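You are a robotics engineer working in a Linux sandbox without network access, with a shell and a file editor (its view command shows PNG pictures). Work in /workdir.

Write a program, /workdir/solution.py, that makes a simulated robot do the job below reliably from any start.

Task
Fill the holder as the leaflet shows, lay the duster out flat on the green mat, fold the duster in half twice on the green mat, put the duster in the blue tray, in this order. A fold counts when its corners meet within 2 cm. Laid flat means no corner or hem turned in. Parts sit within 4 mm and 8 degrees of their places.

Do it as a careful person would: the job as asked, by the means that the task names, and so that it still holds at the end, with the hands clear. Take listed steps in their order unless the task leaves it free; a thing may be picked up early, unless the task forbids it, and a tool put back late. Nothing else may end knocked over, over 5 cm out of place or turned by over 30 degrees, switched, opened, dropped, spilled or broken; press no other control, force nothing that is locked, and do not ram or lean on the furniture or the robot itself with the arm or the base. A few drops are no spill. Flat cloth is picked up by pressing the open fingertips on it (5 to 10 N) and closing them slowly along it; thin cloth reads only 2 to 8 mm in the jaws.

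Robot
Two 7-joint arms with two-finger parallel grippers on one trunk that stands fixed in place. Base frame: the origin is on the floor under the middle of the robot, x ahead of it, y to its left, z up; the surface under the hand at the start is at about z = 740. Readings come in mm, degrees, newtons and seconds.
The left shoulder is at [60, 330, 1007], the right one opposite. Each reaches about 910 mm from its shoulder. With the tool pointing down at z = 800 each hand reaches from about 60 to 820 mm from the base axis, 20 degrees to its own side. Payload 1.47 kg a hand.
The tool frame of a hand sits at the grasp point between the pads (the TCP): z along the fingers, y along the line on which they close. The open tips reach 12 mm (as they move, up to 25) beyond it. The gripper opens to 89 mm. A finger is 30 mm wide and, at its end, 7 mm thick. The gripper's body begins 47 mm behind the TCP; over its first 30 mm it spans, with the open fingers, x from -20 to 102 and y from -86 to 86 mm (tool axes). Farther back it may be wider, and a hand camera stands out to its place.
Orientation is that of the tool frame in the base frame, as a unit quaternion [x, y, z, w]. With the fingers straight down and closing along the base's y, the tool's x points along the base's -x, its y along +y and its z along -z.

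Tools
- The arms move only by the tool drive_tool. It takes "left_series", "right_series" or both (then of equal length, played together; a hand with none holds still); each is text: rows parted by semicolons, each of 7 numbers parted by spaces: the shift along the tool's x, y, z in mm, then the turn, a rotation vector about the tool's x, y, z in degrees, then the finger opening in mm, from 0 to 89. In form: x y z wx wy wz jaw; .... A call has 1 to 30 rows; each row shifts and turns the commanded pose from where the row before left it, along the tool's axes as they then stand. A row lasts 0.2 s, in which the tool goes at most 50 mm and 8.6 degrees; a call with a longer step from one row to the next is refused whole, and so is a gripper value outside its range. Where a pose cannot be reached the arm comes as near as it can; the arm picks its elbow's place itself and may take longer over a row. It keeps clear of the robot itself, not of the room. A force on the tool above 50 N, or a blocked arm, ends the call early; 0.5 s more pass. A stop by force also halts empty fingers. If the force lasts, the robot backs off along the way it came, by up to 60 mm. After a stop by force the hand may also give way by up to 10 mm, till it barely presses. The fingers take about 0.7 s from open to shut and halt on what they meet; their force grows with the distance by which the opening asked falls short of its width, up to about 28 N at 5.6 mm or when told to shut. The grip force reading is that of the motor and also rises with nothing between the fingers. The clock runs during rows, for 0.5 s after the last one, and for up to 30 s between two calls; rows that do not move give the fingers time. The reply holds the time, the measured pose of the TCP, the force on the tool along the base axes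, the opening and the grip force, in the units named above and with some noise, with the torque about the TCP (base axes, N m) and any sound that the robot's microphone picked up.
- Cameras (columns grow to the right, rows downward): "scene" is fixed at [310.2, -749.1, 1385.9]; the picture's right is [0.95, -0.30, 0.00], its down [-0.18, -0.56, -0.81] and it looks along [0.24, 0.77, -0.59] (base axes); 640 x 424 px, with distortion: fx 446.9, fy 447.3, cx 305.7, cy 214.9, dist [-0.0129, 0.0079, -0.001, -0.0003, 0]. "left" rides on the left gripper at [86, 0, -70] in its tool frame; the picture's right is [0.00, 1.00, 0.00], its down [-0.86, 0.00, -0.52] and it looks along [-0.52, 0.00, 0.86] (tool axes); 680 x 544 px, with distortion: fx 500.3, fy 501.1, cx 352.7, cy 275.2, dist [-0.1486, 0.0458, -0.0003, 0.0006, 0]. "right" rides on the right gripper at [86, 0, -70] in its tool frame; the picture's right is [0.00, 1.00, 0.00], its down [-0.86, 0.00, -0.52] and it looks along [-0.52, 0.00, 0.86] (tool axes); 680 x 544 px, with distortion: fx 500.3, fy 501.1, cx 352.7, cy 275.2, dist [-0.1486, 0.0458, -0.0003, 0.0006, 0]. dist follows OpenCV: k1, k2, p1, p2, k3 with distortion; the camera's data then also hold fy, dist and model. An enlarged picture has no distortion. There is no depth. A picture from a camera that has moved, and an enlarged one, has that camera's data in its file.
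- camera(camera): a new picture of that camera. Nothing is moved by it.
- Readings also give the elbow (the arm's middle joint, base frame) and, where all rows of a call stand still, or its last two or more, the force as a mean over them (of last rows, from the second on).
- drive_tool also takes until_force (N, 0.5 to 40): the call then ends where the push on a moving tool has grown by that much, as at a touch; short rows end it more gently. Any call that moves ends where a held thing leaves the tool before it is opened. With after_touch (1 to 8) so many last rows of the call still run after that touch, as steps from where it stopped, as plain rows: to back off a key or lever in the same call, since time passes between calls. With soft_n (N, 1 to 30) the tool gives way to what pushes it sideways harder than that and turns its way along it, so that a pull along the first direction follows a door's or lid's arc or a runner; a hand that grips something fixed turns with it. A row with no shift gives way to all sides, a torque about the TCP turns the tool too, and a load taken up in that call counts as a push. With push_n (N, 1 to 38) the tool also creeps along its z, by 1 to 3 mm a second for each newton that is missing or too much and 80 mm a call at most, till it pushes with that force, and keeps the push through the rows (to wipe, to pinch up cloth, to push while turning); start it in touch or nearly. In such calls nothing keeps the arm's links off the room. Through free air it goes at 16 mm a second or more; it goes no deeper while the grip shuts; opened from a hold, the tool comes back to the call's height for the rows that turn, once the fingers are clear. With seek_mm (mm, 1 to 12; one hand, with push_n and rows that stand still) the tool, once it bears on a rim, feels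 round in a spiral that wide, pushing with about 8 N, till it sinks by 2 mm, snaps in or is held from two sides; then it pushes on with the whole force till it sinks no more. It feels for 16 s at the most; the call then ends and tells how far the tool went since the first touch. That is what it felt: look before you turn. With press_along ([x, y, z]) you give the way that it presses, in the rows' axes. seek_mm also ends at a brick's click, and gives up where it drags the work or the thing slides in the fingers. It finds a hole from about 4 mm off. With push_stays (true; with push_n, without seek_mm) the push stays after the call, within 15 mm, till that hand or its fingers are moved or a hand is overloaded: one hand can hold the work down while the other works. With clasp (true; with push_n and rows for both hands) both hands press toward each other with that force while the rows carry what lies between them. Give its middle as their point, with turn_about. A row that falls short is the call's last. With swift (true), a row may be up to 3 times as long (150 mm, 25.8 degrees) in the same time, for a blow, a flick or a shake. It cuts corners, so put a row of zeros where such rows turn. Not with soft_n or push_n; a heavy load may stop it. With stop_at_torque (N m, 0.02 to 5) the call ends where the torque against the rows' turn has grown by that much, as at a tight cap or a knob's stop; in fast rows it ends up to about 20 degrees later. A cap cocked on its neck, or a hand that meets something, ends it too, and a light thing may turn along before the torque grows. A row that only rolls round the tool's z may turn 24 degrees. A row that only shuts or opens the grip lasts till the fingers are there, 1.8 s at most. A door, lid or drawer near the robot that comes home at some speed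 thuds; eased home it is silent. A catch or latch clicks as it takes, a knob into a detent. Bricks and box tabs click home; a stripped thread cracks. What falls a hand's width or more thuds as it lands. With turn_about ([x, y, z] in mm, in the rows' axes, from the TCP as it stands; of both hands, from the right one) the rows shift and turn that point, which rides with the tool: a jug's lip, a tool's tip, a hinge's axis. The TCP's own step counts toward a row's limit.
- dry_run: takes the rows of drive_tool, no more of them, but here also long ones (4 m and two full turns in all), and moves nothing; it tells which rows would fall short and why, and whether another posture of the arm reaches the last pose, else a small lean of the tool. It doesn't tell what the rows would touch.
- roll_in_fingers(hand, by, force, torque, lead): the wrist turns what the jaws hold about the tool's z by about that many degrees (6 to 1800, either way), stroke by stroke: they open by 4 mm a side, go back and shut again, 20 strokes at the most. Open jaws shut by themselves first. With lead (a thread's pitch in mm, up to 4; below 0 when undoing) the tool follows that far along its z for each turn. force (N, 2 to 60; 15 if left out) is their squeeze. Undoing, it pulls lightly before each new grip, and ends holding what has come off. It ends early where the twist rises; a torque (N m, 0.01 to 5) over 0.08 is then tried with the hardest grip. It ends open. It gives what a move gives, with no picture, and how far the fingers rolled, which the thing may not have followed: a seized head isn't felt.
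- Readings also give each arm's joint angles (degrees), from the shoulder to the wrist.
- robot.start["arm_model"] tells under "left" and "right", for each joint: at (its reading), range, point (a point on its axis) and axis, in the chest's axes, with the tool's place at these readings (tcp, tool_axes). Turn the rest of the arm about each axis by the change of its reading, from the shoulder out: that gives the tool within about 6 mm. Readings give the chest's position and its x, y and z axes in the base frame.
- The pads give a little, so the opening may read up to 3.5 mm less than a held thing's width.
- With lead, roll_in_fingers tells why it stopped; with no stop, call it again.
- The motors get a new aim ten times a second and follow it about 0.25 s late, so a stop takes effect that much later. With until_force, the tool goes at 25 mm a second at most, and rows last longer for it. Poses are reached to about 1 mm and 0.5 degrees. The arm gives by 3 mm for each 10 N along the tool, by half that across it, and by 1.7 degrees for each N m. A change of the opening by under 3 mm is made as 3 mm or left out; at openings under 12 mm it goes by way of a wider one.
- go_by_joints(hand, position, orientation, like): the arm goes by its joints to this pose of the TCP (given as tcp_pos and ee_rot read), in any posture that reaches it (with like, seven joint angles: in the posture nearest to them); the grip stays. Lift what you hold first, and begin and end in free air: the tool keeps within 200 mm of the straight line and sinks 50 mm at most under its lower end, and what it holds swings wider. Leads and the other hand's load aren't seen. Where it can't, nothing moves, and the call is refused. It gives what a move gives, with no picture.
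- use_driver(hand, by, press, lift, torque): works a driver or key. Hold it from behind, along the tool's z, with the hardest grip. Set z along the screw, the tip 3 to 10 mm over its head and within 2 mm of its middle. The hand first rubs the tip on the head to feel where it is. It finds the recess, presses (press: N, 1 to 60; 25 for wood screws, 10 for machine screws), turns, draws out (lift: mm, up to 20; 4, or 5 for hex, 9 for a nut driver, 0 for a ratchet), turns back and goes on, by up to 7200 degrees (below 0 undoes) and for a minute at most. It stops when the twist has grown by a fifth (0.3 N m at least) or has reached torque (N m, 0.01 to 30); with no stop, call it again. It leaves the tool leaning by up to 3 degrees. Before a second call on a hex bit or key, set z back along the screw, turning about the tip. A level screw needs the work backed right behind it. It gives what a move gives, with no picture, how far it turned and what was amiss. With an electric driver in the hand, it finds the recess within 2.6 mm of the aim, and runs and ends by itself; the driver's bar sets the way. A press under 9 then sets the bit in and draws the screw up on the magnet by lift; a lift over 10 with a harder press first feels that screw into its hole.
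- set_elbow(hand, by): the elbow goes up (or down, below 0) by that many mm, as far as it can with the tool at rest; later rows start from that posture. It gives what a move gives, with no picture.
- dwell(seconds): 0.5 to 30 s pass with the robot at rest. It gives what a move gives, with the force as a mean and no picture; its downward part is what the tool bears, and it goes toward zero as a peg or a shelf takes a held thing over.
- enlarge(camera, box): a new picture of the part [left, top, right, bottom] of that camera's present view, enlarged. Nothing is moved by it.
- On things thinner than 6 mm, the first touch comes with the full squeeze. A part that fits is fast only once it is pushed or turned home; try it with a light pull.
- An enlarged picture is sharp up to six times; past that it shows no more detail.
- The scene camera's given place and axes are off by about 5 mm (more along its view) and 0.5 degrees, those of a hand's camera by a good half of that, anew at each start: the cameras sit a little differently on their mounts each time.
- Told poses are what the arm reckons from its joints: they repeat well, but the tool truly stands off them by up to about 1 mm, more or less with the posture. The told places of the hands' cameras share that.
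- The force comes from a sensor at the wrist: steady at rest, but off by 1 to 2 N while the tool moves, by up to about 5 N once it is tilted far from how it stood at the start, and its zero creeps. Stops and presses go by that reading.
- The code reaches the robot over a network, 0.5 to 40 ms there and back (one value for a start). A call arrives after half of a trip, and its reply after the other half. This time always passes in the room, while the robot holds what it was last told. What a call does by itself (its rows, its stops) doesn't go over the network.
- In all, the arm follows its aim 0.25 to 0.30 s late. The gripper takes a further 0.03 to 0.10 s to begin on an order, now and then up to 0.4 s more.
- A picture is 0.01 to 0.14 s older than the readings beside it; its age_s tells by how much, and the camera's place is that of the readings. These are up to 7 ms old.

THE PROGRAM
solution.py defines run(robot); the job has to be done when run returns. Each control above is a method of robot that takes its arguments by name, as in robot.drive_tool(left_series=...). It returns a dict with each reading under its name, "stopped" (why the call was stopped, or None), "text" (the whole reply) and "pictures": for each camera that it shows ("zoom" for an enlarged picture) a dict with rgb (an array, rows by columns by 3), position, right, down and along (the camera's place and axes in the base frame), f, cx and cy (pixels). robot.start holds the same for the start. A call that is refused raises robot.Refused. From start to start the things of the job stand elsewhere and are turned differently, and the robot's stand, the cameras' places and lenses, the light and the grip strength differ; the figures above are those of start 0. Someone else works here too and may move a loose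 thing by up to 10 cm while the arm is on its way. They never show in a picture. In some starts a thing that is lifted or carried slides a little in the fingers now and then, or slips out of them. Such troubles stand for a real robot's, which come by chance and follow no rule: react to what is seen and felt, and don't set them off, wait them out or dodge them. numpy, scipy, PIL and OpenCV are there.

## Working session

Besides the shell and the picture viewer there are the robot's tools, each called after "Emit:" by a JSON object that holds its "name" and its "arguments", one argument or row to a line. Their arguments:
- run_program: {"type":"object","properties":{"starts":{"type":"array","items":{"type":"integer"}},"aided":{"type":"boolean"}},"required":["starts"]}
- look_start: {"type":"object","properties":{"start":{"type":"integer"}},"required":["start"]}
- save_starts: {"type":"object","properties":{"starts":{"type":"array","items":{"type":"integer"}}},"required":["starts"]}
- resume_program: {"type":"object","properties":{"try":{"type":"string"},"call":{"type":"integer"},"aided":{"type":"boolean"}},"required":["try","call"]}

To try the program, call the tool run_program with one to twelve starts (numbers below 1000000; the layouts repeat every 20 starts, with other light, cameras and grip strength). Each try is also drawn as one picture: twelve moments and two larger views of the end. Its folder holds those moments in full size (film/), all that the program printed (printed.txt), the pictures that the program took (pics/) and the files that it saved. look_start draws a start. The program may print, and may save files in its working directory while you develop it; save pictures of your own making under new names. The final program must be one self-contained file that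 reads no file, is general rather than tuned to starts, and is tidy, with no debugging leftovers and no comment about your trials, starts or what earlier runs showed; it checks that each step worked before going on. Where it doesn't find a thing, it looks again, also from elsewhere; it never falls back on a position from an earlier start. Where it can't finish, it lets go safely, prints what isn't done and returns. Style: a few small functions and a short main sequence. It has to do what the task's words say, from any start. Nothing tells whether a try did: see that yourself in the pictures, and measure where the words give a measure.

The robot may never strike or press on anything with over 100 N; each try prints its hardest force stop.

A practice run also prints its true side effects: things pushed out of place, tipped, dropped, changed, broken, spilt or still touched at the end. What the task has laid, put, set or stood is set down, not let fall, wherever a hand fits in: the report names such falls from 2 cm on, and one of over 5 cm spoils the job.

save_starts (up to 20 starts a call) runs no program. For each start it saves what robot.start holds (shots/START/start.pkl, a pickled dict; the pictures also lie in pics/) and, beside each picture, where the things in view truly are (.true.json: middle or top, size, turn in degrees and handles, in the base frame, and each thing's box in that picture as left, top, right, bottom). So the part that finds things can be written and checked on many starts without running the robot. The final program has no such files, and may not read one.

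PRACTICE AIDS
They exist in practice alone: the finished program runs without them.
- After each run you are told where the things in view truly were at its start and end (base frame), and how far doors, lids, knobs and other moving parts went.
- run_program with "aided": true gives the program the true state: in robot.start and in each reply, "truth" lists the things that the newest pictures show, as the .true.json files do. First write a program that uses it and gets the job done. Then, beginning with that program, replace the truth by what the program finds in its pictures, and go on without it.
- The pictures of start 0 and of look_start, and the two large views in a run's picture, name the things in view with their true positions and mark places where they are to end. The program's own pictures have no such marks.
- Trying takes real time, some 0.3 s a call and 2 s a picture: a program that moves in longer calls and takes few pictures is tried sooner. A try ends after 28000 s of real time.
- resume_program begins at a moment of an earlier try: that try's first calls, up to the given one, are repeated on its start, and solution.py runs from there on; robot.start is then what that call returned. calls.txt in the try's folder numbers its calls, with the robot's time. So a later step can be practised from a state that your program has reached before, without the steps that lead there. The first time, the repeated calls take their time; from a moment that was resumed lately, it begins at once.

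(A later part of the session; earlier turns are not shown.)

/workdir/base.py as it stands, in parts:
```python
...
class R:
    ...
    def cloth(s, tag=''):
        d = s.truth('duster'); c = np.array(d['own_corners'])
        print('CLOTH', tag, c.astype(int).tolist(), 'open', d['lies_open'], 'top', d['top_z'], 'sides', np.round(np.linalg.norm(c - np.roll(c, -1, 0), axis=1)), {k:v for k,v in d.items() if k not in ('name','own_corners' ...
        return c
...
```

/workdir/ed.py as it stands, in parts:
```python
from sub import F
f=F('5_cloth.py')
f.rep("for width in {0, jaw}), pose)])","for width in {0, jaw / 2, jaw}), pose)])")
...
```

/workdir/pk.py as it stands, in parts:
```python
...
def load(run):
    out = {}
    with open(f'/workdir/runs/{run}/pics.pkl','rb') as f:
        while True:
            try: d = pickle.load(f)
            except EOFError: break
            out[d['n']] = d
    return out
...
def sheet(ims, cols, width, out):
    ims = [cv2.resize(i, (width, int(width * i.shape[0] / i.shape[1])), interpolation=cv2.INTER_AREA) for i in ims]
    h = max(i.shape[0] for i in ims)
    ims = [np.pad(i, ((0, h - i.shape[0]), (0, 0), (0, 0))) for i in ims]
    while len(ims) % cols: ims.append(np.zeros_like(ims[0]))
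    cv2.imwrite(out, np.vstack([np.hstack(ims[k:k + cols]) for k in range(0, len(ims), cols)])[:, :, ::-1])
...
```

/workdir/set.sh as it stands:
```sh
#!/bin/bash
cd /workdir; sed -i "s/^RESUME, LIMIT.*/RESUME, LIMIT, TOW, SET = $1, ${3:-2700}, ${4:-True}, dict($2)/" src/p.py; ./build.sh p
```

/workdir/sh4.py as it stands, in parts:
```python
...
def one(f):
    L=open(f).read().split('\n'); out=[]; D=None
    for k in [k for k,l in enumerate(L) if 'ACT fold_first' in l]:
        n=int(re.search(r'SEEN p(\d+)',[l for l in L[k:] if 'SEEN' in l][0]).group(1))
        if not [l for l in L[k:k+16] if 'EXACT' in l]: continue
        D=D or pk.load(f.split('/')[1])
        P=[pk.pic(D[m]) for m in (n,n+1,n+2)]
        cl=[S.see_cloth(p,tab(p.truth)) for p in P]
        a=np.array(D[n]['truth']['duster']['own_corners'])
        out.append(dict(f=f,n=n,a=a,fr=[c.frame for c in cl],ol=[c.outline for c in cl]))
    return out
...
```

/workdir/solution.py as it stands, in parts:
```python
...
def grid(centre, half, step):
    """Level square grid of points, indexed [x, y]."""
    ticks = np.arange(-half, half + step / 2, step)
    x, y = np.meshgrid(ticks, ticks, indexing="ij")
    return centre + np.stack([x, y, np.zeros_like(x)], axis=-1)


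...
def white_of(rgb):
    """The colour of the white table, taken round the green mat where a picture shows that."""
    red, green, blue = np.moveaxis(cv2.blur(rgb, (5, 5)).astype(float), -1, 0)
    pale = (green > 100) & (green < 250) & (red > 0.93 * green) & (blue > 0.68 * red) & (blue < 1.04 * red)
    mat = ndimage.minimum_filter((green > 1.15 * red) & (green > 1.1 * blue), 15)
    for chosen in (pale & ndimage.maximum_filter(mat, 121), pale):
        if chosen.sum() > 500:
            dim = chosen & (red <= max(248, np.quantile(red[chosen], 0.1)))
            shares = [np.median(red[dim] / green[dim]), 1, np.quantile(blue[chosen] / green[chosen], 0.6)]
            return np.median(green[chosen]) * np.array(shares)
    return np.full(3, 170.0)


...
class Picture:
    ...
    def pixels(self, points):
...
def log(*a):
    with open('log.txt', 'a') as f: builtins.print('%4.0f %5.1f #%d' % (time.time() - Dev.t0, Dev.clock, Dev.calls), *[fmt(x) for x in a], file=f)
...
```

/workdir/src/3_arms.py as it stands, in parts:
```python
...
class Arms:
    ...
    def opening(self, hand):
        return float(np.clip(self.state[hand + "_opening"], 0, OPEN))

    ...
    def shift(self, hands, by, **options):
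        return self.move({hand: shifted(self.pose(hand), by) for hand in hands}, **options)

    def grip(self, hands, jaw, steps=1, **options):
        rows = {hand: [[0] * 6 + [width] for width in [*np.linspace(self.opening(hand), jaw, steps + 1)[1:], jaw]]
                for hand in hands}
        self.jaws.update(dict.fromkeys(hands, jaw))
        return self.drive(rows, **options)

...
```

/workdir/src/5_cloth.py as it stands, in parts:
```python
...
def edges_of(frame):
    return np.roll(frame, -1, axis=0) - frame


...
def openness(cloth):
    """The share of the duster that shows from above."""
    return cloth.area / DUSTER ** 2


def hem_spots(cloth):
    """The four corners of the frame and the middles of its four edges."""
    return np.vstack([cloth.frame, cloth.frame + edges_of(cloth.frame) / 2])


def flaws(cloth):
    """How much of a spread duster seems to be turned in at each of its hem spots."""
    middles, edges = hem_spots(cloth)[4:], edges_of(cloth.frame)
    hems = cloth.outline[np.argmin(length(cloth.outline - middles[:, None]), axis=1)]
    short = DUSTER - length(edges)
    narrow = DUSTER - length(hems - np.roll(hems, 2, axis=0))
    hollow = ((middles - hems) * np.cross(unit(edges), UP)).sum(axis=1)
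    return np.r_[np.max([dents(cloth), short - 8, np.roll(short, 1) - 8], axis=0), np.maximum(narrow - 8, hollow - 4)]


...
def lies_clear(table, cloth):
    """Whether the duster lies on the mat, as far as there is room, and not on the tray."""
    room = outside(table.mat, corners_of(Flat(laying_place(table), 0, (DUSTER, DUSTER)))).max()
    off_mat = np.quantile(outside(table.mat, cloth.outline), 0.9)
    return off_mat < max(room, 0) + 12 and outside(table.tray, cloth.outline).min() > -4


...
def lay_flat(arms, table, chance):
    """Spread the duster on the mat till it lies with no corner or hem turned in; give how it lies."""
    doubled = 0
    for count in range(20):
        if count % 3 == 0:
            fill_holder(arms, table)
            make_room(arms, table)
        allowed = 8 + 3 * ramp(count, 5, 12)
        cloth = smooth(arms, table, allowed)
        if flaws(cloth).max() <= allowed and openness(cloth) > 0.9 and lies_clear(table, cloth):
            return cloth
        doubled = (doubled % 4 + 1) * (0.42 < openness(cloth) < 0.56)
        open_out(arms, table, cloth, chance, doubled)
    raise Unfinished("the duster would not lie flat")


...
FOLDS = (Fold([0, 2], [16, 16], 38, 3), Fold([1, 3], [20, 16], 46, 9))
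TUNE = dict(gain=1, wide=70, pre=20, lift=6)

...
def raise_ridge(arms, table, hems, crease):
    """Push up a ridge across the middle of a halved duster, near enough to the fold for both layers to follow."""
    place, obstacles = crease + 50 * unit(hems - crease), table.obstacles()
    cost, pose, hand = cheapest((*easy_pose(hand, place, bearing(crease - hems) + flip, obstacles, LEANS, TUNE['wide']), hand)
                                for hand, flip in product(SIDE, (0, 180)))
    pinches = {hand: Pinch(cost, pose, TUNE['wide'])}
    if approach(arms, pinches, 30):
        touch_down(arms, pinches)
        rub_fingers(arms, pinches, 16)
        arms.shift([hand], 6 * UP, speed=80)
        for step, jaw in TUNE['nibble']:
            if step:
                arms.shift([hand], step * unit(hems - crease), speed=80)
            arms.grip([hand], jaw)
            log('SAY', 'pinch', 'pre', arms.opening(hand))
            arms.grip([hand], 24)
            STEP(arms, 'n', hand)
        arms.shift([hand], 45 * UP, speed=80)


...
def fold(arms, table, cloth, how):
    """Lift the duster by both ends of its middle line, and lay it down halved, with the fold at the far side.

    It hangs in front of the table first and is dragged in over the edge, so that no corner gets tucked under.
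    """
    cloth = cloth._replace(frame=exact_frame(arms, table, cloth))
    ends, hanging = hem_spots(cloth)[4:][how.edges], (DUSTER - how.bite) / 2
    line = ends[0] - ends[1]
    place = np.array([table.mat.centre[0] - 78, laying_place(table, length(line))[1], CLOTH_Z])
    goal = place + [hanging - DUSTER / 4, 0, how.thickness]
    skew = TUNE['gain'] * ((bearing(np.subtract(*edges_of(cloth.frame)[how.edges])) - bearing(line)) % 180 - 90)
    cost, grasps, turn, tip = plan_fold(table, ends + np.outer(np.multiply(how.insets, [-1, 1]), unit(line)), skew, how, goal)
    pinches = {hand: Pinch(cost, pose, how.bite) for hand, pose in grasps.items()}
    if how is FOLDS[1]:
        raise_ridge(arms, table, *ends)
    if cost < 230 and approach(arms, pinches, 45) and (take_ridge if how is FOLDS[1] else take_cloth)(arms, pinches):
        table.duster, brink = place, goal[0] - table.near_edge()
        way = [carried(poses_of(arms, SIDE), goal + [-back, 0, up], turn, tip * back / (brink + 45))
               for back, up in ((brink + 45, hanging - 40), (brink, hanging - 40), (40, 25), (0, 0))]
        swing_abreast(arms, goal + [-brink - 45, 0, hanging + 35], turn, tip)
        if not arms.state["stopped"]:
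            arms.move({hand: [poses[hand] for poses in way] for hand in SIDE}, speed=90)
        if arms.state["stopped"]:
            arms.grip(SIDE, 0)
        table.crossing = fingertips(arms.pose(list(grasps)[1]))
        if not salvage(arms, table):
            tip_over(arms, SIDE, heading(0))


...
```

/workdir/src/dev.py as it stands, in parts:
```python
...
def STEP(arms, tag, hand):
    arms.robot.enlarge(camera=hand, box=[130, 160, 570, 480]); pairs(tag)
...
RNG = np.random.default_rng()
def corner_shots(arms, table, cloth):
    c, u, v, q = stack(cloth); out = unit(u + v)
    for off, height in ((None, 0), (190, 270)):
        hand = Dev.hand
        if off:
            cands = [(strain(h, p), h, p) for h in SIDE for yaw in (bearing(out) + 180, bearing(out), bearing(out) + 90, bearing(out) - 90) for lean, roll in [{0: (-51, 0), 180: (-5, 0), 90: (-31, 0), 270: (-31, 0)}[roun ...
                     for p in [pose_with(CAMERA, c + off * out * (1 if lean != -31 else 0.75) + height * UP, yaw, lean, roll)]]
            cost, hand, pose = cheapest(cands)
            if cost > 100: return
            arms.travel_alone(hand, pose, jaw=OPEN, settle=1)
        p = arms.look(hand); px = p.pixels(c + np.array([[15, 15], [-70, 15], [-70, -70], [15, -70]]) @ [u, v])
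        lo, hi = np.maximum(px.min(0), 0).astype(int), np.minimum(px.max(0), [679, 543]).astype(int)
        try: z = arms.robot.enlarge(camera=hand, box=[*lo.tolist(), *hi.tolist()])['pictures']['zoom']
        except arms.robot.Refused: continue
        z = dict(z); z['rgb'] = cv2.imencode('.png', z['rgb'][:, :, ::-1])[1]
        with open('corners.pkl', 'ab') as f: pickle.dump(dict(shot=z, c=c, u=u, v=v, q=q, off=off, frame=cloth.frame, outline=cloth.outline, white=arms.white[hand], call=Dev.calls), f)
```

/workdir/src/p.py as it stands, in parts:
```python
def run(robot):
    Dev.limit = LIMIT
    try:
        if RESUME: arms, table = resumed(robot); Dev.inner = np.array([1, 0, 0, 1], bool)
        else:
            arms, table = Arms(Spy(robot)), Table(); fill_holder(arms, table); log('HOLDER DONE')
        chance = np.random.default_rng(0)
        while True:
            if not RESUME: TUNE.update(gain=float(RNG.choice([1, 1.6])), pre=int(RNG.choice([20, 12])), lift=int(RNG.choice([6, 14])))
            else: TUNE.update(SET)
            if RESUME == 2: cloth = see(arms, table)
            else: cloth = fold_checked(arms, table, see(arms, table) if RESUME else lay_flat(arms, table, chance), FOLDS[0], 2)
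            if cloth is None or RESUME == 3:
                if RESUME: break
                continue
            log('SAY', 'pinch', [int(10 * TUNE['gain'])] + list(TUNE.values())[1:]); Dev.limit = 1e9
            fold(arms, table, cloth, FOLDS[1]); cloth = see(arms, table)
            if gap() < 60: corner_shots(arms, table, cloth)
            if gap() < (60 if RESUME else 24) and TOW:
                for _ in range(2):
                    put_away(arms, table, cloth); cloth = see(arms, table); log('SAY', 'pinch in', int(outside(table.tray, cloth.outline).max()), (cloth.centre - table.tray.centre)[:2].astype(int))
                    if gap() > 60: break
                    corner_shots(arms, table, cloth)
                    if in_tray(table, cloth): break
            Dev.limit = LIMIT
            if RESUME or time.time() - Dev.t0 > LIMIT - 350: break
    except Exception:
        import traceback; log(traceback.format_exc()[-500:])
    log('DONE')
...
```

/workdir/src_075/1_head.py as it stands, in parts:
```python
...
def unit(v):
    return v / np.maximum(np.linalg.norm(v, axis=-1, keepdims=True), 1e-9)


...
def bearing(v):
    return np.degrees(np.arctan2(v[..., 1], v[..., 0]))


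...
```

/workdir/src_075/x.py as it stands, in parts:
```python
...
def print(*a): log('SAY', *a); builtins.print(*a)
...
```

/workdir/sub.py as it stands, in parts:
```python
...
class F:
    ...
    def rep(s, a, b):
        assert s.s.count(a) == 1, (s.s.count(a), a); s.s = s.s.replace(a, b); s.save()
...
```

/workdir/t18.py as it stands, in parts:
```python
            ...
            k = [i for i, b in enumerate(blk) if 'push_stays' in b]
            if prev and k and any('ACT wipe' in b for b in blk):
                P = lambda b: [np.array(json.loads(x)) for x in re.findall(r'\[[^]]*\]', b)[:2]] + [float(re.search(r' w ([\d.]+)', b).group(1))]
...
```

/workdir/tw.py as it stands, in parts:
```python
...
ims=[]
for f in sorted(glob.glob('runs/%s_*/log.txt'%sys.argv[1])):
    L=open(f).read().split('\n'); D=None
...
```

View /workdir/v/a.jpg

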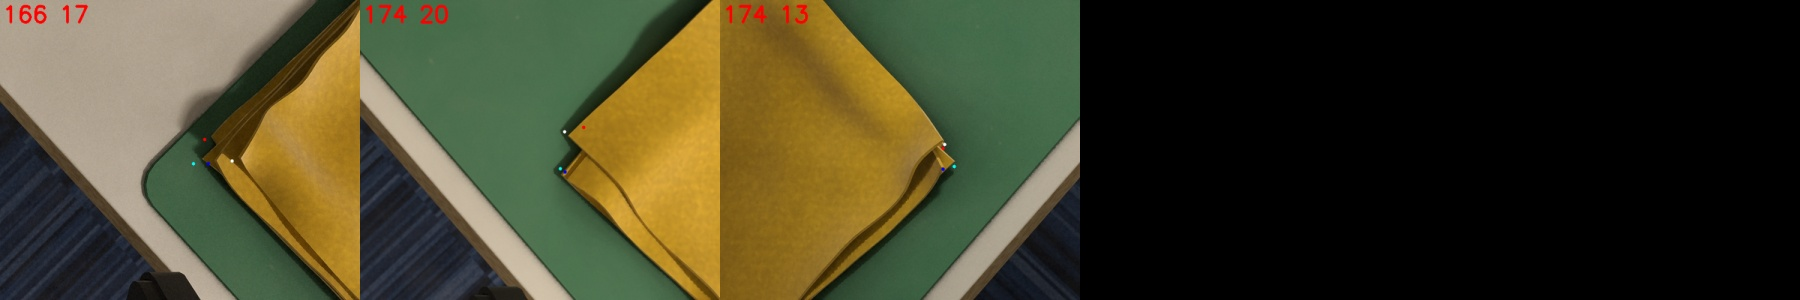

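```bash
cd /workdir && cat > wp.py <<'E'
import glob,re,json,sys,numpy as np,pk,cv2
import solution as S
ims=[]; n_bad=0; import collections; T=collections.defaultdict(list)
for f in sorted(glob.glob('runs/%s_*/log.txt'%sys.argv[1])):
    L=open(f).read().split('\n'); D=None
    se=[k for k,l in enumerate(L) if 'SEEN' in l]
    for a,b in zip(se,se[1:]):
        act=[l for l in L[a:b] if ' ACT ' in l]
        if not act: continue
        name=re.search(r'ACT ([a-z_]*)',act[-1]).group(1); T[name].append(int(L[b].split()[0])-int(L[a].split()[0]))
        if 'ACT wipe' not in act[-1]: continue
        A,B=[float(re.search(r'area ([\d.]+)',L[k]).group(1)) for k in (a,b)]
        if A-B<0.045 or len(ims)>=16: continue
        D=D or pk.load(f.split('/')[1])
        if n_bad<3:
            n_bad+=1; print(f); print('\n'.join(re.sub(r' q \[.*?\]','',l)[:120] for l in L[a:b] if '  mv' in l)[:1900])
        for k in (a,b):
            n=int(re.search(r'SEEN p(\d+)',L[k]).group(1)); p=pk.pic(D[n]); c=D[n]['truth']['green mat']['top']
            g=S.grid(np.array([*c[:2],746]),200,1)[::-1,::-1]; px=p.pixels(g).astype(np.float32)
            im=cv2.remap(p.raw,px[...,0],px[...,1],1); cv2.putText(im,f[14:17]+' '+act[-1].split()[4],(5,20),0,0.7,(255,0,0),2); ims.append(im)
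print({k:(len(v),int(np.mean(v))) for k,v in T.items()})
pk.sheet(ims,6,290,'v/a.jpg')
E
python3 wp.py 075 | awk '/^runs/{n=0} {n++; if(n>5||/^runs|^\{/)print}'
```

```text
runs/075_start160/log.txt
 402 217.1 #118   mv l [546.0,50.7,773.6,179.9,14.9,14.9] F [0.2,0.2,0.2] w 15.50 until_force
 402 217.1 #118   mv r [464.5,-70.7,774.5,-80.0,-0.2,0.1] F [0.1,-0.3,0.0] w 16.00 until_force
 402 217.1 #118   mv touch
 405 218.2 #119   mv l [548.0,51.6,771.8,180.0,14.5,14.9] F [-1.6,2.4,7.6] w 16.00 push_n press_along push_stays
 413 220.8 #120   mv r [400.0,-160.9,770.2,-80.6,0.1,-0.1] F [-0.1,-0.1,-0.2] w 16.00
 416 221.9 #121   mv r [401.6,-160.7,768.3,-80.7,0.1,0.2] F [0.3,-1.2,6.8] w 16.40 push_n press_along
 418 223.1 #122   mv l [545.9,51.3,861.2,-180.0,14.8,14.9] F [0.3,0.5,-0.5] w 15.50
 418 223.1 #122   mv r [399.9,-161.2,864.7,-80.6,0.2,-0.0] F [-0.3,0.2,0.1] w 16.00
 420 224.8 #123   mv l [547.1,161.4,900.9,179.9,14.8,15.0] F [0.1,0.3,-0.1] w 15.50
 420 224.8 #123   mv r [400.1,-271.7,900.3,-80.6,0.1,-0.2] F [0.0,0.0,-0.3] w 16.00
 423 228.8 #124   mv l [429.0,399.5,1059.6,-179.7,-14.8,0.1] F [0.1,0.5,-0.3] w 88.80
 423 228.8 #124   mv r [413.8,-7.0,1105.7,-179.9,-31.2,-0.2] F [-0.1,0.0,0.1] w 88.80
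runs/075_start160/log.txt
 531 285.7 #152   mv l [536.3,82.8,768.3,-180.0,-0.1,0.1] F [0.0,0.5,0.1] w 15.50 until_force
 531 285.7 #152   mv r [409.1,-64.2,773.4,179.8,-0.1,-0.2] F [0.0,-0.2,0.0] w 15.50 until_force
 531 285.7 #152   mv touch
 533 286.8 #153   mv l [536.5,82.6,768.0,180.0,-0.0,0.0] F [-2.8,2.0,10.8] w 15.50 push_n press_along push_stays
 539 288.6 #154   mv r [360.8,-113.5,770.9,179.7,0.5,0.2] F [-0.4,0.0,-0.2] w 15.50
 541 289.8 #155   mv r [361.3,-111.0,768.1,179.9,0.2,-0.1] F [-2.6,-0.1,6.7] w 16.00 push_n press_along
 544 291.1 #156   mv l [535.6,82.8,862.4,180.0,0.1,0.0] F [0.1,0.4,-0.3] w 15.50
 544 291.1 #156   mv r [360.5,-112.2,864.2,179.8,0.3,0.1] F [0.0,-0.2,-0.2] w 15.50
 546 292.8 #157   mv l [536.1,192.7,899.8,180.0,0.2,0.0] F [-0.1,0.6,-0.5] w 15.50
 546 292.8 #157   mv r [360.3,-221.7,900.1,179.8,0.5,0.1] F [0.1,-0.1,0.0] w 15.50
 549 295.8 #158   mv l [401.8,21.8,1105.5,179.7,-30.9,-0.3] F [0.2,0.3,-0.3] w 88.80
 549 295.8 #158   mv r [429.2,-399.0,1060.1,-180.0,-15.3,0.2] F [-0.1,-0.1,-0.1] w 88.40
runs/075_start160/log.txt
 712 381.6 #201   mv l [542.2,70.6,768.4,-179.8,0.2,-0.1] F [0.0,0.3,0.5] w 16.40 until_force
 712 381.6 #201   mv r [419.7,-72.8,773.7,179.8,0.1,-0.1] F [-0.3,-0.3,-0.2] w 16.40 until_force
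 712 381.6 #201   mv touch
 716 382.7 #202   mv l [543.1,69.8,768.2,-179.8,-0.0,-0.1] F [-3.1,2.3,10.8] w 16.40 push_n press_along push_stays
 724 385.7 #203   mv r [357.9,-131.7,770.7,179.4,-0.0,0.3] F [-0.1,0.0,-0.3] w 16.40
 727 386.9 #204   mv r [358.6,-130.1,766.1,179.5,-0.1,-0.0] F [-2.9,0.3,7.5] w 16.80 push_n press_along
 729 388.2 #205   mv l [541.8,70.7,862.2,-179.9,-0.1,-0.1] F [-0.2,0.0,-0.2] w 16.40
 729 388.2 #205   mv r [358.4,-132.0,863.5,179.4,-0.0,0.2] F [-0.3,-0.2,-0.4] w 16.40
 731 389.8 #206   mv l [542.2,180.2,899.9,180.0,-0.1,0.0] F [0.2,0.1,-0.3] w 16.40
 731 389.8 #206   mv r [358.5,-241.9,899.6,179.4,-0.0,0.1] F [-0.2,0.0,-0.3] w 16.40
 733 392.1 #207   mv l [408.7,8.5,1105.7,180.0,-31.0,0.0] F [0.0,0.5,-0.4] w 88.80
 733 392.1 #207   mv r [429.6,-400.1,1061.2,179.9,-14.9,-0.1] F [-0.3,0.2,-0.2] w 88.80
{'drag_out': (28, 104), 'spread': (105, 111), 'wipe': (69, 32), 'fold_first': (22, 107), 'fold_second': (20, 230), 'put_away': (9, 116), 'no': (4, 5)}
```

View /workdir/v/a.jpg

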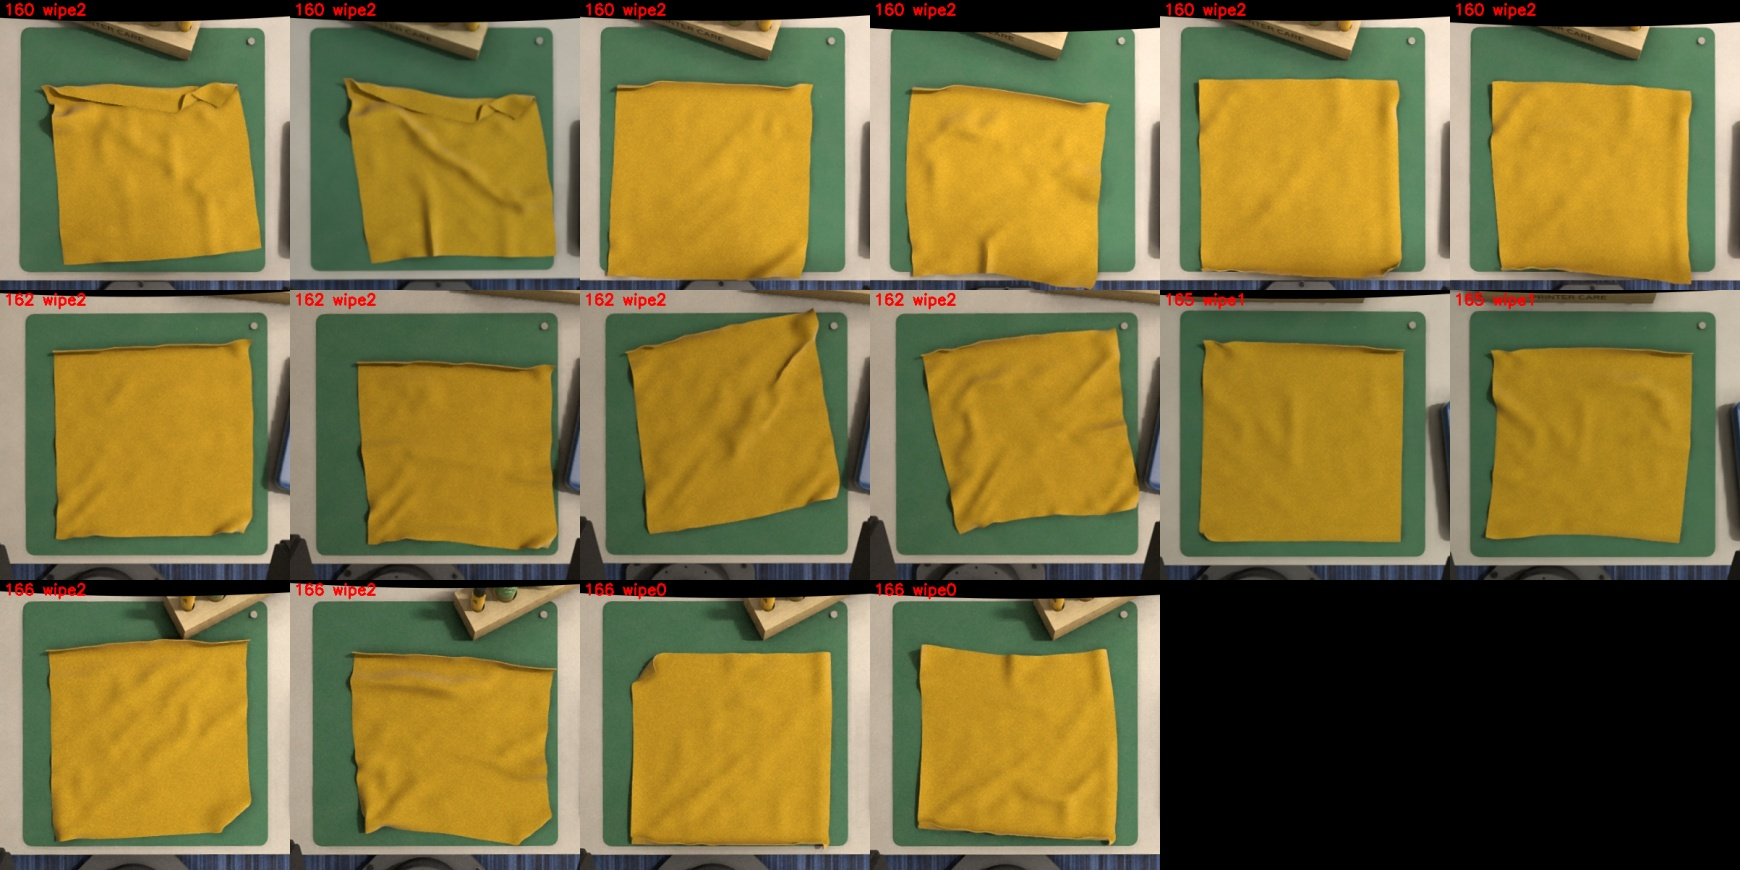

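```bash
cd /workdir && python3 - <<'E'
from sub import F
f=F('5_cloth.py')
f.rep('''        for step, jaw in TUNE['nibble']:
            if step:
                arms.shift([hand], step * unit(hems - crease), speed=80)
            arms.grip([hand], jaw)
            log('SAY', 'pinch', 'pre', arms.opening(hand))
            arms.grip([hand], 24)
            STEP(arms, 'n', hand)
''','''        for jaw in (7, 0) if TUNE['pre'] else ():
            if arms.opening(hand) > 7.5:
                arms.grip([hand], jaw)
                log('SAY', 'pinch', 'pre', arms.opening(hand))
        arms.grip([hand], 24)
''')
f.rep("TUNE = dict(gain=1, wide=70, pre=20, lift=6)","TUNE = dict(gain=1, wide=70, pre=1, lift=9)")
f.rep('''    skew = TUNE['gain'] * ((bearing(np.subtract(*edges_of(cloth.frame)[how.edges])) - bearing(line)) % 180 - 90)
''','''    skew = np.clip(shear(cloth, how.edges), -3, 3)
''')
f.rep('''def flaws(cloth):''','''def shear(cloth, edges):
    """The angle by which two opposite edges are off square to the line between their middles."""
    across, along = np.subtract(*edges_of(cloth.frame)[edges]), np.subtract(*hem_spots(cloth)[4:][edges])
    return (bearing(across) - bearing(along)) % 180 - 90


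def flaws(cloth):''')
f.rep('''        if flaws(cloth).max() <= allowed and openness(cloth) > 0.9 and lies_clear(table, cloth):
''','''        square = openness(cloth) > 0.9 and abs(shear(cloth, [0, 2])) < allowed - 4.7
        if square and flaws(cloth).max() <= allowed and lies_clear(table, cloth):
''')
f=F('p.py')
f.rep("gain=float(RNG.choice([1, 1.6])), pre=int(RNG.choice([20, 12])), lift=int(RNG.choice([6, 14]))","pre=int(RNG.integers(2)), lift=int(RNG.choice([6, 12]))")
f=F('dev.py')
f.rep("((None, 0), (190, 270))","((None, 0),)")
E
./set.sh 0 "" 2600
```

```text
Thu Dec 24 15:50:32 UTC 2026
```

Emit:
{"name": "run_program", "arguments": {
  "starts": [181,183,184,187,189,192,193,196,199,182,185,194],
  "aided": true
}}

```text
start 181: the program ran to its end; ended at 985 s after 468 calls; force stops 0; side effects: none; picture: runs/083_start181/film.png
truly, at the start (base frame, mm): wooden holder middle [644.0, -176.0, 755.0], turned -85.0 degrees; spray bottle middle [596.0, 41.0, 799.0], turned -158.0 degrees; glue stick middle [544.0, 160.0, 786.0], turned -54.0 degrees; grease pot middle [312.0, 103.0, 766.0], turned 0.0 degrees; oil bottle middle [466.0, 25.0, 791.0], turned -143.0 degrees; nozzle tube middle [498.0, -37.0, 774.0], turned -76.0 degrees; duster middle [442.0, 281.0, 758.0], its own corners [[536.0, 306.0, 741.0], [487.0, 243.0, 763.0], [343.0, 231.0, 741.0], [438.0, 367.0, 741.0]], 25% lying open; green mat top [447.0, 2.0, 742.0], turned -90.0 degrees; blue tray top [372.0, -184.0, 746.0], turned 180.0 degrees; blue tray middle [372.0, -184.0, 753.0], turned 180.0 degrees
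truly, at the end (base frame, mm): wooden holder middle [645.0, -176.0, 755.0], turned -85.0 degrees; spray bottle middle [637.0, -84.0, 807.0], turned -172.0 degrees; glue stick middle [643.0, -129.0, 794.0], turned -3.0 degrees; grease pot middle [646.0, -178.0, 774.0], turned -10.0 degrees; oil bottle middle [653.0, -233.0, 799.0], turned -74.0 degrees; nozzle tube middle [656.0, -273.0, 782.0], turned 14.0 degrees; duster middle [413.0, 20.0, 744.0], its own corners [[287.0, 159.0, 746.0], [548.0, 145.0, 751.0], [519.0, -110.0, 743.0], [281.0, -96.0, 758.0]], 95% lying open; green mat top [447.0, 2.0, 742.0], turned -90.0 degrees; blue tray top [372.0, -211.0, 745.0], turned 180.0 degrees; blue tray middle [372.0, -211.0, 752.0], turned 180.0 degrees

start 183: the program ran to its end; ended at 931 s after 468 calls; force stops 0; side effects: none; picture: runs/083_start183/film.png
truly, at the start (base frame, mm): wooden holder middle [716.0, -7.0, 753.0], turned -84.0 degrees; spray bottle middle [468.0, 69.0, 799.0], turned -14.0 degrees; glue stick middle [553.0, -24.0, 786.0], turned -6.0 degrees; grease pot middle [505.0, -101.0, 766.0], turned -39.0 degrees; oil bottle middle [363.0, 134.0, 790.0], turned -144.0 degrees; nozzle tube middle [641.0, 97.0, 774.0], turned -147.0 degrees; duster middle [498.0, 218.0, 758.0], its own corners [[581.0, 281.0, 741.0], [567.0, 190.0, 757.0], [416.0, 181.0, 742.0], [417.0, 275.0, 745.0]], 25% lying open; green mat top [497.0, -48.0, 742.0], turned -90.0 degrees; blue tray top [574.0, -269.0, 745.0], turned -175.0 degrees; blue tray middle [574.0, -269.0, 752.0], turned -175.0 degrees
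truly, at the end (base frame, mm): wooden holder middle [716.0, -8.0, 753.0], turned -84.0 degrees; spray bottle middle [706.0, 83.0, 806.0], turned 32.0 degrees; glue stick middle [711.0, 39.0, 793.0], turned -36.0 degrees; grease pot middle [716.0, -11.0, 773.0], turned -59.0 degrees; oil bottle middle [724.0, -64.0, 798.0], turned -154.0 degrees; nozzle tube middle [726.0, -104.0, 781.0], turned -87.0 degrees; duster middle [469.0, -29.0, 744.0], its own corners [[582.0, -144.0, 743.0], [332.0, -154.0, 757.0], [343.0, 95.0, 743.0], [613.0, 99.0, 756.0]], 90% lying open; green mat top [497.0, -48.0, 742.0], turned -90.0 degrees; blue tray top [573.0, -268.0, 745.0], turned -175.0 degrees

start 184: the program ran to its end; ended at 983 s after 461 calls; force stops 0; side effects: none; picture: runs/083_start184/film.png
truly, at the start (base frame, mm): wooden holder middle [714.0, -63.0, 753.0], turned -91.0 degrees; spray bottle middle [408.0, -44.0, 799.0], turned 8.0 degrees; glue stick middle [516.0, -1.0, 786.0], turned 122.0 degrees; grease pot middle [472.0, 84.0, 766.0], turned 133.0 degrees; oil bottle middle [512.0, -69.0, 791.0], turned 103.0 degrees; nozzle tube middle [342.0, 30.0, 774.0], turned -104.0 degrees; duster middle [462.0, 377.0, 758.0], its own corners [[560.0, 432.0, 741.0], [527.0, 371.0, 775.0], [385.0, 333.0, 741.0], [382.0, 424.0, 755.0]], 23% lying open; green mat top [447.0, 52.0, 742.0], turned -90.0 degrees; blue tray top [418.0, -242.0, 744.0], turned -96.0 degrees; blue tray middle [418.0, -242.0, 751.0], turned -96.0 degrees
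truly, at the end (base frame, mm): wooden holder middle [714.0, -63.0, 753.0], turned -91.0 degrees; spray bottle middle [718.0, 29.0, 806.0], turned 68.0 degrees; glue stick middle [715.0, -16.0, 793.0], turned 160.0 degrees; grease pot middle [715.0, -65.0, 773.0], turned 98.0 degrees; oil bottle middle [713.0, -119.0, 798.0], turned 103.0 degrees; nozzle tube middle [713.0, -159.0, 781.0], turned -124.0 degrees; duster middle [456.0, 51.0, 744.0], its own corners [[319.0, 187.0, 746.0], [333.0, -72.0, 753.0], [583.0, -83.0, 757.0], [583.0, 176.0, 747.0]], 93% lying open; green mat top [447.0, 52.0, 742.0], turned -90.0 degrees; blue tray top [418.0, -242.0, 744.0], turned -96.0 degrees; blue tray middle [418.0, -242.0, 751.0], turned -96.0 degrees; teal t-shirt middle [504.0, -709.0, 775.0], its own corners (two of the hem, then the upper outer ends) [[424.0, -704.0, 742.0], [499.0, -686.0, 741.0], [521.0, -807.0, 741.0], [444.0, -636.0, 743.0]], the middle of its top edge [596.0, -761.0, 742.0], 17% lying open

start 187: the program ran to its end; ended at 997 s after 451 calls; force stops 0; side effects: none; picture: runs/083_start187/film.png
truly, at the start (base frame, mm): wooden holder middle [558.0, 95.0, 755.0], turned -83.0 degrees; spray bottle middle [392.0, -102.0, 799.0], turned -12.0 degrees; glue stick middle [318.0, -52.0, 786.0], turned 144.0 degrees; grease pot middle [339.0, 52.0, 766.0], turned -101.0 degrees; oil bottle middle [433.0, -170.0, 791.0], turned -95.0 degrees; nozzle tube middle [532.0, -134.0, 774.0], turned -4.0 degrees; duster middle [359.0, 206.0, 758.0], its own corners [[463.0, 247.0, 741.0], [430.0, 183.0, 755.0], [283.0, 197.0, 742.0], [284.0, 265.0, 748.0]], 23% lying open; green mat top [397.0, -98.0, 742.0], turned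 -90.0 degrees; blue tray top [430.0, -371.0, 744.0], turned -89.0 degrees; blue tray middle [430.0, -371.0, 751.0], turned -89.0 degrees; leaflet middle [753.0, -104.0, 873.0], turned -89.0 degrees
truly, at the end (base frame, mm): wooden holder middle [558.0, 95.0, 755.0], turned -83.0 degrees; spray bottle middle [546.0, 187.0, 806.0], turned 28.0 degrees; glue stick middle [552.0, 142.0, 794.0], turned 145.0 degrees; grease pot middle [559.0, 92.0, 775.0], turned -101.0 degrees; oil bottle middle [565.0, 41.0, 800.0], turned -105.0 degrees; nozzle tube middle [570.0, -1.0, 784.0], turned 37.0 degrees; duster middle [405.0, -72.0, 745.0], its own corners [[489.0, -214.0, 745.0], [295.0, -166.0, 753.0], [335.0, 66.0, 744.0], [507.0, 17.0, 744.0]], 83% lying open; green mat top [397.0, -98.0, 742.0], turned -90.0 degrees; blue tray top [430.0, -371.0, 744.0], turned -89.0 degrees

start 189: the program ran to its end; ended at 955 s after 430 calls; force stops 0; side effects: none; picture: runs/083_start189/film.png
truly, at the start (base frame, mm): wooden holder middle [745.0, -141.0, 755.0], turned 102.0 degrees; spray bottle middle [504.0, 182.0, 799.0], turned -51.0 degrees; glue stick middle [477.0, -7.0, 786.0], turned -138.0 degrees; grease pot middle [543.0, -89.0, 766.0], turned 85.0 degrees; oil bottle middle [581.0, 118.0, 791.0], turned 139.0 degrees; nozzle tube middle [543.0, 47.0, 774.0], turned -145.0 degrees; duster middle [529.0, 362.0, 760.0], its own corners [[630.0, 409.0, 754.0], [583.0, 339.0, 770.0], [446.0, 306.0, 742.0], [484.0, 437.0, 741.0]], 24% lying open; green mat top [547.0, 52.0, 742.0], turned -90.0 degrees; blue tray top [523.0, -245.0, 744.0], turned -90.0 degrees; blue tray middle [523.0, -245.0, 751.0], turned -90.0 degrees
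truly, at the end (base frame, mm): wooden holder middle [745.0, -141.0, 755.0], turned 101.0 degrees; spray bottle middle [764.0, -233.0, 807.0], turned -92.0 degrees; glue stick middle [754.0, -186.0, 794.0], turned 103.0 degrees; grease pot middle [743.0, -138.0, 774.0], turned 126.0 degrees; oil bottle middle [734.0, -85.0, 800.0], turned -179.0 degrees; nozzle tube middle [727.0, -45.0, 783.0], turned -134.0 degrees; duster middle [475.0, 86.0, 743.0], its own corners [[592.0, 220.0, 754.0], [626.0, -26.0, 753.0], [381.0, -58.0, 750.0], [342.0, 195.0, 718.0]], 85% lying open; green mat top [547.0, 52.0, 742.0], turned -90.0 degrees; blue tray top [523.0, -245.0, 744.0], turned -90.0 degrees; blue tray middle [523.0, -245.0, 751.0], turned -90.0 degrees

start 192: the program ran to its end; ended at 971 s after 465 calls; force stops 0; side effects: none; picture: runs/083_start192/film.png
truly, at the start (base frame, mm): wooden holder middle [727.0, 61.0, 755.0], turned 67.0 degrees; spray bottle middle [549.0, -97.0, 799.0], turned -25.0 degrees; glue stick middle [420.0, -143.0, 786.0], turned -91.0 degrees; grease pot middle [517.0, -5.0, 766.0], turned 117.0 degrees; oil bottle middle [440.0, -18.0, 791.0], turned 105.0 degrees; nozzle tube middle [606.0, -125.0, 774.0], turned -112.0 degrees; duster middle [511.0, 262.0, 757.0], its own corners [[601.0, 311.0, 741.0], [558.0, 234.0, 769.0], [426.0, 171.0, 741.0], [447.0, 327.0, 750.0]], 25% lying open; green mat top [547.0, -98.0, 742.0], turned -90.0 degrees; blue tray top [505.0, -395.0, 744.0], turned -89.0 degrees; blue tray middle [505.0, -395.0, 751.0], turned -89.0 degrees
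truly, at the end (base frame, mm): wooden holder middle [727.0, 60.0, 755.0], turned 67.0 degrees; spray bottle middle [693.0, -24.0, 809.0], turned 5.0 degrees; glue stick middle [710.0, 17.0, 795.0], turned -111.0 degrees; grease pot middle [730.0, 63.0, 775.0], turned 48.0 degrees; oil bottle middle [749.0, 112.0, 799.0], turned -137.0 degrees; nozzle tube middle [767.0, 149.0, 782.0], turned -141.0 degrees; duster middle [419.0, -77.0, 759.0], its own corners [[357.0, -28.0, 753.0], [465.0, -164.0, 765.0], [437.0, -77.0, 761.0], [365.0, 0.0, 743.0]], 26% lying open; green mat top [547.0, -98.0, 742.0], turned -90.0 degrees; blue tray top [505.0, -395.0, 744.0], turned -89.0 degrees; blue tray middle [505.0, -395.0, 751.0], turned -89.0 degrees

start 193: the program ran to its end; ended at 948 s after 429 calls; force stops 0; side effects: none; picture: runs/083_start193/film.png
truly, at the start (base frame, mm): wooden holder middle [580.0, -41.0, 755.0], turned 47.0 degrees; spray bottle middle [363.0, -95.0, 799.0], turned 16.0 degrees; glue stick middle [439.0, 118.0, 786.0], turned -61.0 degrees; grease pot middle [511.0, 182.0, 766.0], turned -85.0 degrees; oil bottle middle [335.0, 90.0, 791.0], turned -101.0 degrees; nozzle tube middle [289.0, 94.0, 774.0], turned 67.0 degrees; duster middle [347.0, 359.0, 756.0], its own corners [[447.0, 404.0, 741.0], [406.0, 342.0, 767.0], [254.0, 318.0, 741.0], [267.0, 414.0, 753.0]], 24% lying open; green mat top [397.0, 52.0, 742.0], turned -90.0 degrees; blue tray top [347.0, -249.0, 744.0], turned -84.0 degrees; blue tray middle [347.0, -249.0, 751.0], turned -84.0 degrees; leaflet middle [814.0, 25.0, 873.0], turned -90.0 degrees
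truly, at the end (base frame, mm): wooden holder middle [580.0, -41.0, 755.0], turned 47.0 degrees; spray bottle middle [519.0, -110.0, 809.0], turned -4.0 degrees; glue stick middle [549.0, -76.0, 795.0], turned -61.0 degrees; duster middle [323.0, 92.0, 747.0], its own corners [[259.0, 28.0, 743.0], [260.0, 61.0, 770.0], [255.0, 47.0, 770.0], [255.0, 41.0, 755.0]], 26% lying open; green mat top [397.0, 52.0, 742.0], turned -90.0 degrees; blue tray top [347.0, -249.0, 744.0], turned -84.0 degrees; blue tray middle [347.0, -249.0, 751.0], turned -84.0 degrees; teal t-shirt middle [454.0, -709.0, 775.0], its own corners (two of the hem, then the upper outer ends) [[374.0, -704.0, 742.0], [449.0, -686.0, 741.0], [471.0, -807.0, 741.0], [394.0, -636.0, 743.0]], the middle of its top edge [546.0, -761.0, 742.0], 17% lying open

start 196: the program ran to its end; ended at 979 s after 463 calls; force stops 0; side effects: none; picture: runs/083_start196/film.png
truly, at the start (base frame, mm): wooden holder middle [763.0, -71.0, 753.0], turned -88.0 degrees; spray bottle middle [675.0, -9.0, 799.0], turned -139.0 degrees; glue stick middle [538.0, -169.0, 786.0], turned -87.0 degrees; grease pot middle [489.0, -78.0, 766.0], turned 98.0 degrees; oil bottle middle [669.0, -100.0, 791.0], turned -45.0 degrees; nozzle tube middle [459.0, -139.0, 774.0], turned -169.0 degrees; duster middle [524.0, 264.0, 758.0], its own corners [[584.0, 331.0, 741.0], [587.0, 248.0, 766.0], [446.0, 222.0, 742.0], [489.0, 330.0, 741.0]], 23% lying open; green mat top [547.0, -48.0, 742.0], turned -90.0 degrees; blue tray top [548.0, -347.0, 744.0], turned -84.0 degrees; blue tray middle [548.0, -347.0, 751.0], turned -84.0 degrees
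truly, at the end (base frame, mm): wooden holder middle [764.0, -71.0, 753.0], turned -88.0 degrees; spray bottle middle [762.0, 20.0, 806.0], turned -123.0 degrees; glue stick middle [762.0, -24.0, 793.0], turned -86.0 degrees; grease pot middle [764.0, -74.0, 773.0], turned 68.0 degrees; oil bottle middle [766.0, -126.0, 798.0], turned -5.0 degrees; nozzle tube middle [768.0, -168.0, 781.0], turned -66.0 degrees; duster middle [527.0, -86.0, 745.0], its own corners [[656.0, -211.0, 763.0], [655.0, 55.0, 743.0], [380.0, 42.0, 747.0], [445.0, -175.0, 745.0]], 94% lying open; green mat top [547.0, -48.0, 742.0], turned -90.0 degrees; blue tray top [548.0, -348.0, 744.0], turned -84.0 degrees

start 199: the program ran to its end; ended at 1149 s after 543 calls; force stops 0; side effects: none; picture: runs/083_start199/film.png
truly, at the start (base frame, mm): wooden holder middle [577.0, -64.0, 755.0], turned 78.0 degrees; spray bottle middle [378.0, -174.0, 799.0], turned 145.0 degrees; glue stick middle [481.0, 76.0, 786.0], turned 24.0 degrees; grease pot middle [350.0, -67.0, 766.0], turned -48.0 degrees; oil bottle middle [273.0, -108.0, 791.0], turned 117.0 degrees; nozzle tube middle [358.0, -2.0, 774.0], turned 56.0 degrees; duster middle [361.0, 247.0, 758.0], its own corners [[461.0, 301.0, 741.0], [434.0, 222.0, 751.0], [275.0, 210.0, 742.0], [282.0, 308.0, 753.0]], 25% lying open; green mat top [397.0, -48.0, 742.0], turned -90.0 degrees; blue tray top [409.0, -337.0, 744.0], turned -93.0 degrees; blue tray middle [409.0, -337.0, 751.0], turned -93.0 degrees; leaflet middle [765.0, 54.0, 873.0], turned -95.0 degrees
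truly, at the end (base frame, mm): wooden holder middle [579.0, -65.0, 755.0], turned 79.0 degrees; spray bottle middle [565.0, -155.0, 808.0], turned 167.0 degrees; glue stick middle [573.0, -112.0, 795.0], turned -112.0 degrees; grease pot middle [579.0, -61.0, 775.0], turned -48.0 degrees; oil bottle middle [591.0, -10.0, 799.0], turned 47.0 degrees; nozzle tube middle [597.0, 31.0, 782.0], turned -43.0 degrees; duster middle [405.0, -42.0, 745.0], its own corners [[494.0, -137.0, 779.0], [494.0, 87.0, 752.0], [254.0, 62.0, 755.0], [321.0, -173.0, 743.0]], 85% lying open; green mat top [397.0, -48.0, 742.0], turned -90.0 degrees; blue tray top [409.0, -337.0, 744.0], turned -93.0 degrees

start 182: the program ran to its end; ended at 1078 s after 542 calls; force stops 0; side effects: none; picture: runs/083_start182/film.png
truly, at the start (base frame, mm): wooden holder middle [712.0, -310.0, 753.0], turned 84.0 degrees; spray bottle middle [587.0, -272.0, 799.0], turned 106.0 degrees; glue stick middle [379.0, -236.0, 786.0], turned -35.0 degrees; grease pot middle [488.0, -268.0, 766.0], turned 171.0 degrees; oil bottle middle [428.0, -183.0, 791.0], turned -171.0 degrees; nozzle tube middle [599.0, 2.0, 774.0], turned -75.0 degrees; duster middle [506.0, 167.0, 759.0], its own corners [[609.0, 205.0, 751.0], [570.0, 143.0, 752.0], [419.0, 140.0, 742.0], [473.0, 249.0, 741.0]], 23% lying open; green mat top [497.0, -148.0, 742.0], turned -90.0 degrees; blue tray top [496.0, -435.0, 744.0], turned -102.0 degrees; blue tray middle [496.0, -435.0, 751.0], turned -102.0 degrees
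truly, at the end (base frame, mm): wooden holder middle [712.0, -309.0, 753.0], turned 83.0 degrees; spray bottle middle [702.0, -401.0, 806.0], turned 115.0 degrees; glue stick middle [705.0, -355.0, 793.0], turned 156.0 degrees; grease pot middle [712.0, -304.0, 773.0], turned -149.0 degrees; oil bottle middle [717.0, -252.0, 798.0], turned -76.0 degrees; nozzle tube middle [723.0, -212.0, 781.0], turned 16.0 degrees; duster middle [420.0, -139.0, 749.0], its own corners [[354.0, -75.0, 743.0], [376.0, -104.0, 745.0], [350.0, -72.0, 759.0], [357.0, -74.0, 755.0]], 26% lying open; green mat top [497.0, -148.0, 742.0], turned -90.0 degrees; blue tray top [496.0, -435.0, 744.0], turned -102.0 degrees

start 185: the program ran to its end; ended at 929 s after 435 calls; force stops 0; side effects: none; picture: runs/083_start185/film.png
truly, at the start (base frame, mm): wooden holder middle [708.0, -115.0, 753.0], turned -90.0 degrees; spray bottle middle [499.0, -270.0, 799.0], turned -20.0 degrees; glue stick middle [641.0, -125.0, 786.0], turned -109.0 degrees; grease pot middle [543.0, -6.0, 766.0], turned -28.0 degrees; oil bottle middle [392.0, -138.0, 791.0], turned -173.0 degrees; nozzle tube middle [492.0, -158.0, 774.0], turned 109.0 degrees; duster middle [493.0, 168.0, 757.0], its own corners [[597.0, 199.0, 741.0], [546.0, 137.0, 764.0], [402.0, 113.0, 741.0], [440.0, 248.0, 741.0]], 26% lying open; green mat top [497.0, -148.0, 742.0], turned -90.0 degrees; blue tray top [455.0, -442.0, 744.0], turned -84.0 degrees; blue tray middle [455.0, -442.0, 751.0], turned -84.0 degrees
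truly, at the end (base frame, mm): wooden holder middle [708.0, -115.0, 753.0], turned -90.0 degrees; spray bottle middle [710.0, -23.0, 806.0], turned -41.0 degrees; glue stick middle [707.0, -67.0, 793.0], turned -48.0 degrees; grease pot middle [708.0, -117.0, 773.0], turned -7.0 degrees; oil bottle middle [706.0, -170.0, 798.0], turned -71.0 degrees; nozzle tube middle [707.0, -213.0, 781.0], turned 119.0 degrees; duster middle [467.0, -440.0, 749.0], its own corners [[408.0, -370.0, 752.0], [402.0, -375.0, 754.0], [404.0, -370.0, 748.0], [420.0, -363.0, 748.0]], 26% lying open; green mat top [497.0, -148.0, 742.0], turned -90.0 degrees; blue tray top [456.0, -444.0, 744.0], turned -84.0 degrees; blue tray middle [456.0, -444.0, 751.0], turned -84.0 degrees

start 194: the program ran to its end; ended at 1031 s after 496 calls; force stops 0; side effects: none; picture: runs/083_start194/film.png
truly, at the start (base frame, mm): wooden holder middle [630.0, -93.0, 755.0], turned 108.0 degrees; spray bottle middle [517.0, 56.0, 799.0], turned -180.0 degrees; glue stick middle [533.0, -66.0, 786.0], turned 7.0 degrees; grease pot middle [475.0, -12.0, 766.0], turned 19.0 degrees; oil bottle middle [363.0, -170.0, 791.0], turned -173.0 degrees; nozzle tube middle [346.0, 28.0, 774.0], turned 127.0 degrees; duster middle [413.0, 307.0, 757.0], its own corners [[494.0, 334.0, 741.0], [489.0, 272.0, 765.0], [296.0, 252.0, 741.0], [363.0, 386.0, 744.0]], 24% lying open; green mat top [447.0, -48.0, 742.0], turned -90.0 degrees; blue tray top [408.0, -331.0, 744.0], turned -80.0 degrees; blue tray middle [408.0, -331.0, 751.0], turned -80.0 degrees; leaflet middle [838.0, 40.0, 873.0], turned -85.0 degrees
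truly, at the end (base frame, mm): wooden holder middle [629.0, -93.0, 755.0], turned 108.0 degrees; spray bottle middle [658.0, -180.0, 807.0], turned 150.0 degrees; glue stick middle [646.0, -138.0, 794.0], turned -74.0 degrees; grease pot middle [630.0, -90.0, 775.0], turned 48.0 degrees; oil bottle middle [613.0, -40.0, 800.0], turned 166.0 degrees; nozzle tube middle [601.0, 0.0, 783.0], turned 157.0 degrees; duster middle [420.0, -340.0, 750.0], its own corners [[347.0, -296.0, 745.0], [359.0, -267.0, 746.0], [371.0, -254.0, 749.0], [355.0, -295.0, 759.0]], 28% lying open; green mat top [447.0, -48.0, 742.0], turned -90.0 degrees; blue tray top [409.0, -332.0, 744.0], turned -80.0 degrees; blue tray middle [409.0, -332.0, 751.0], turned -80.0 degrees
```

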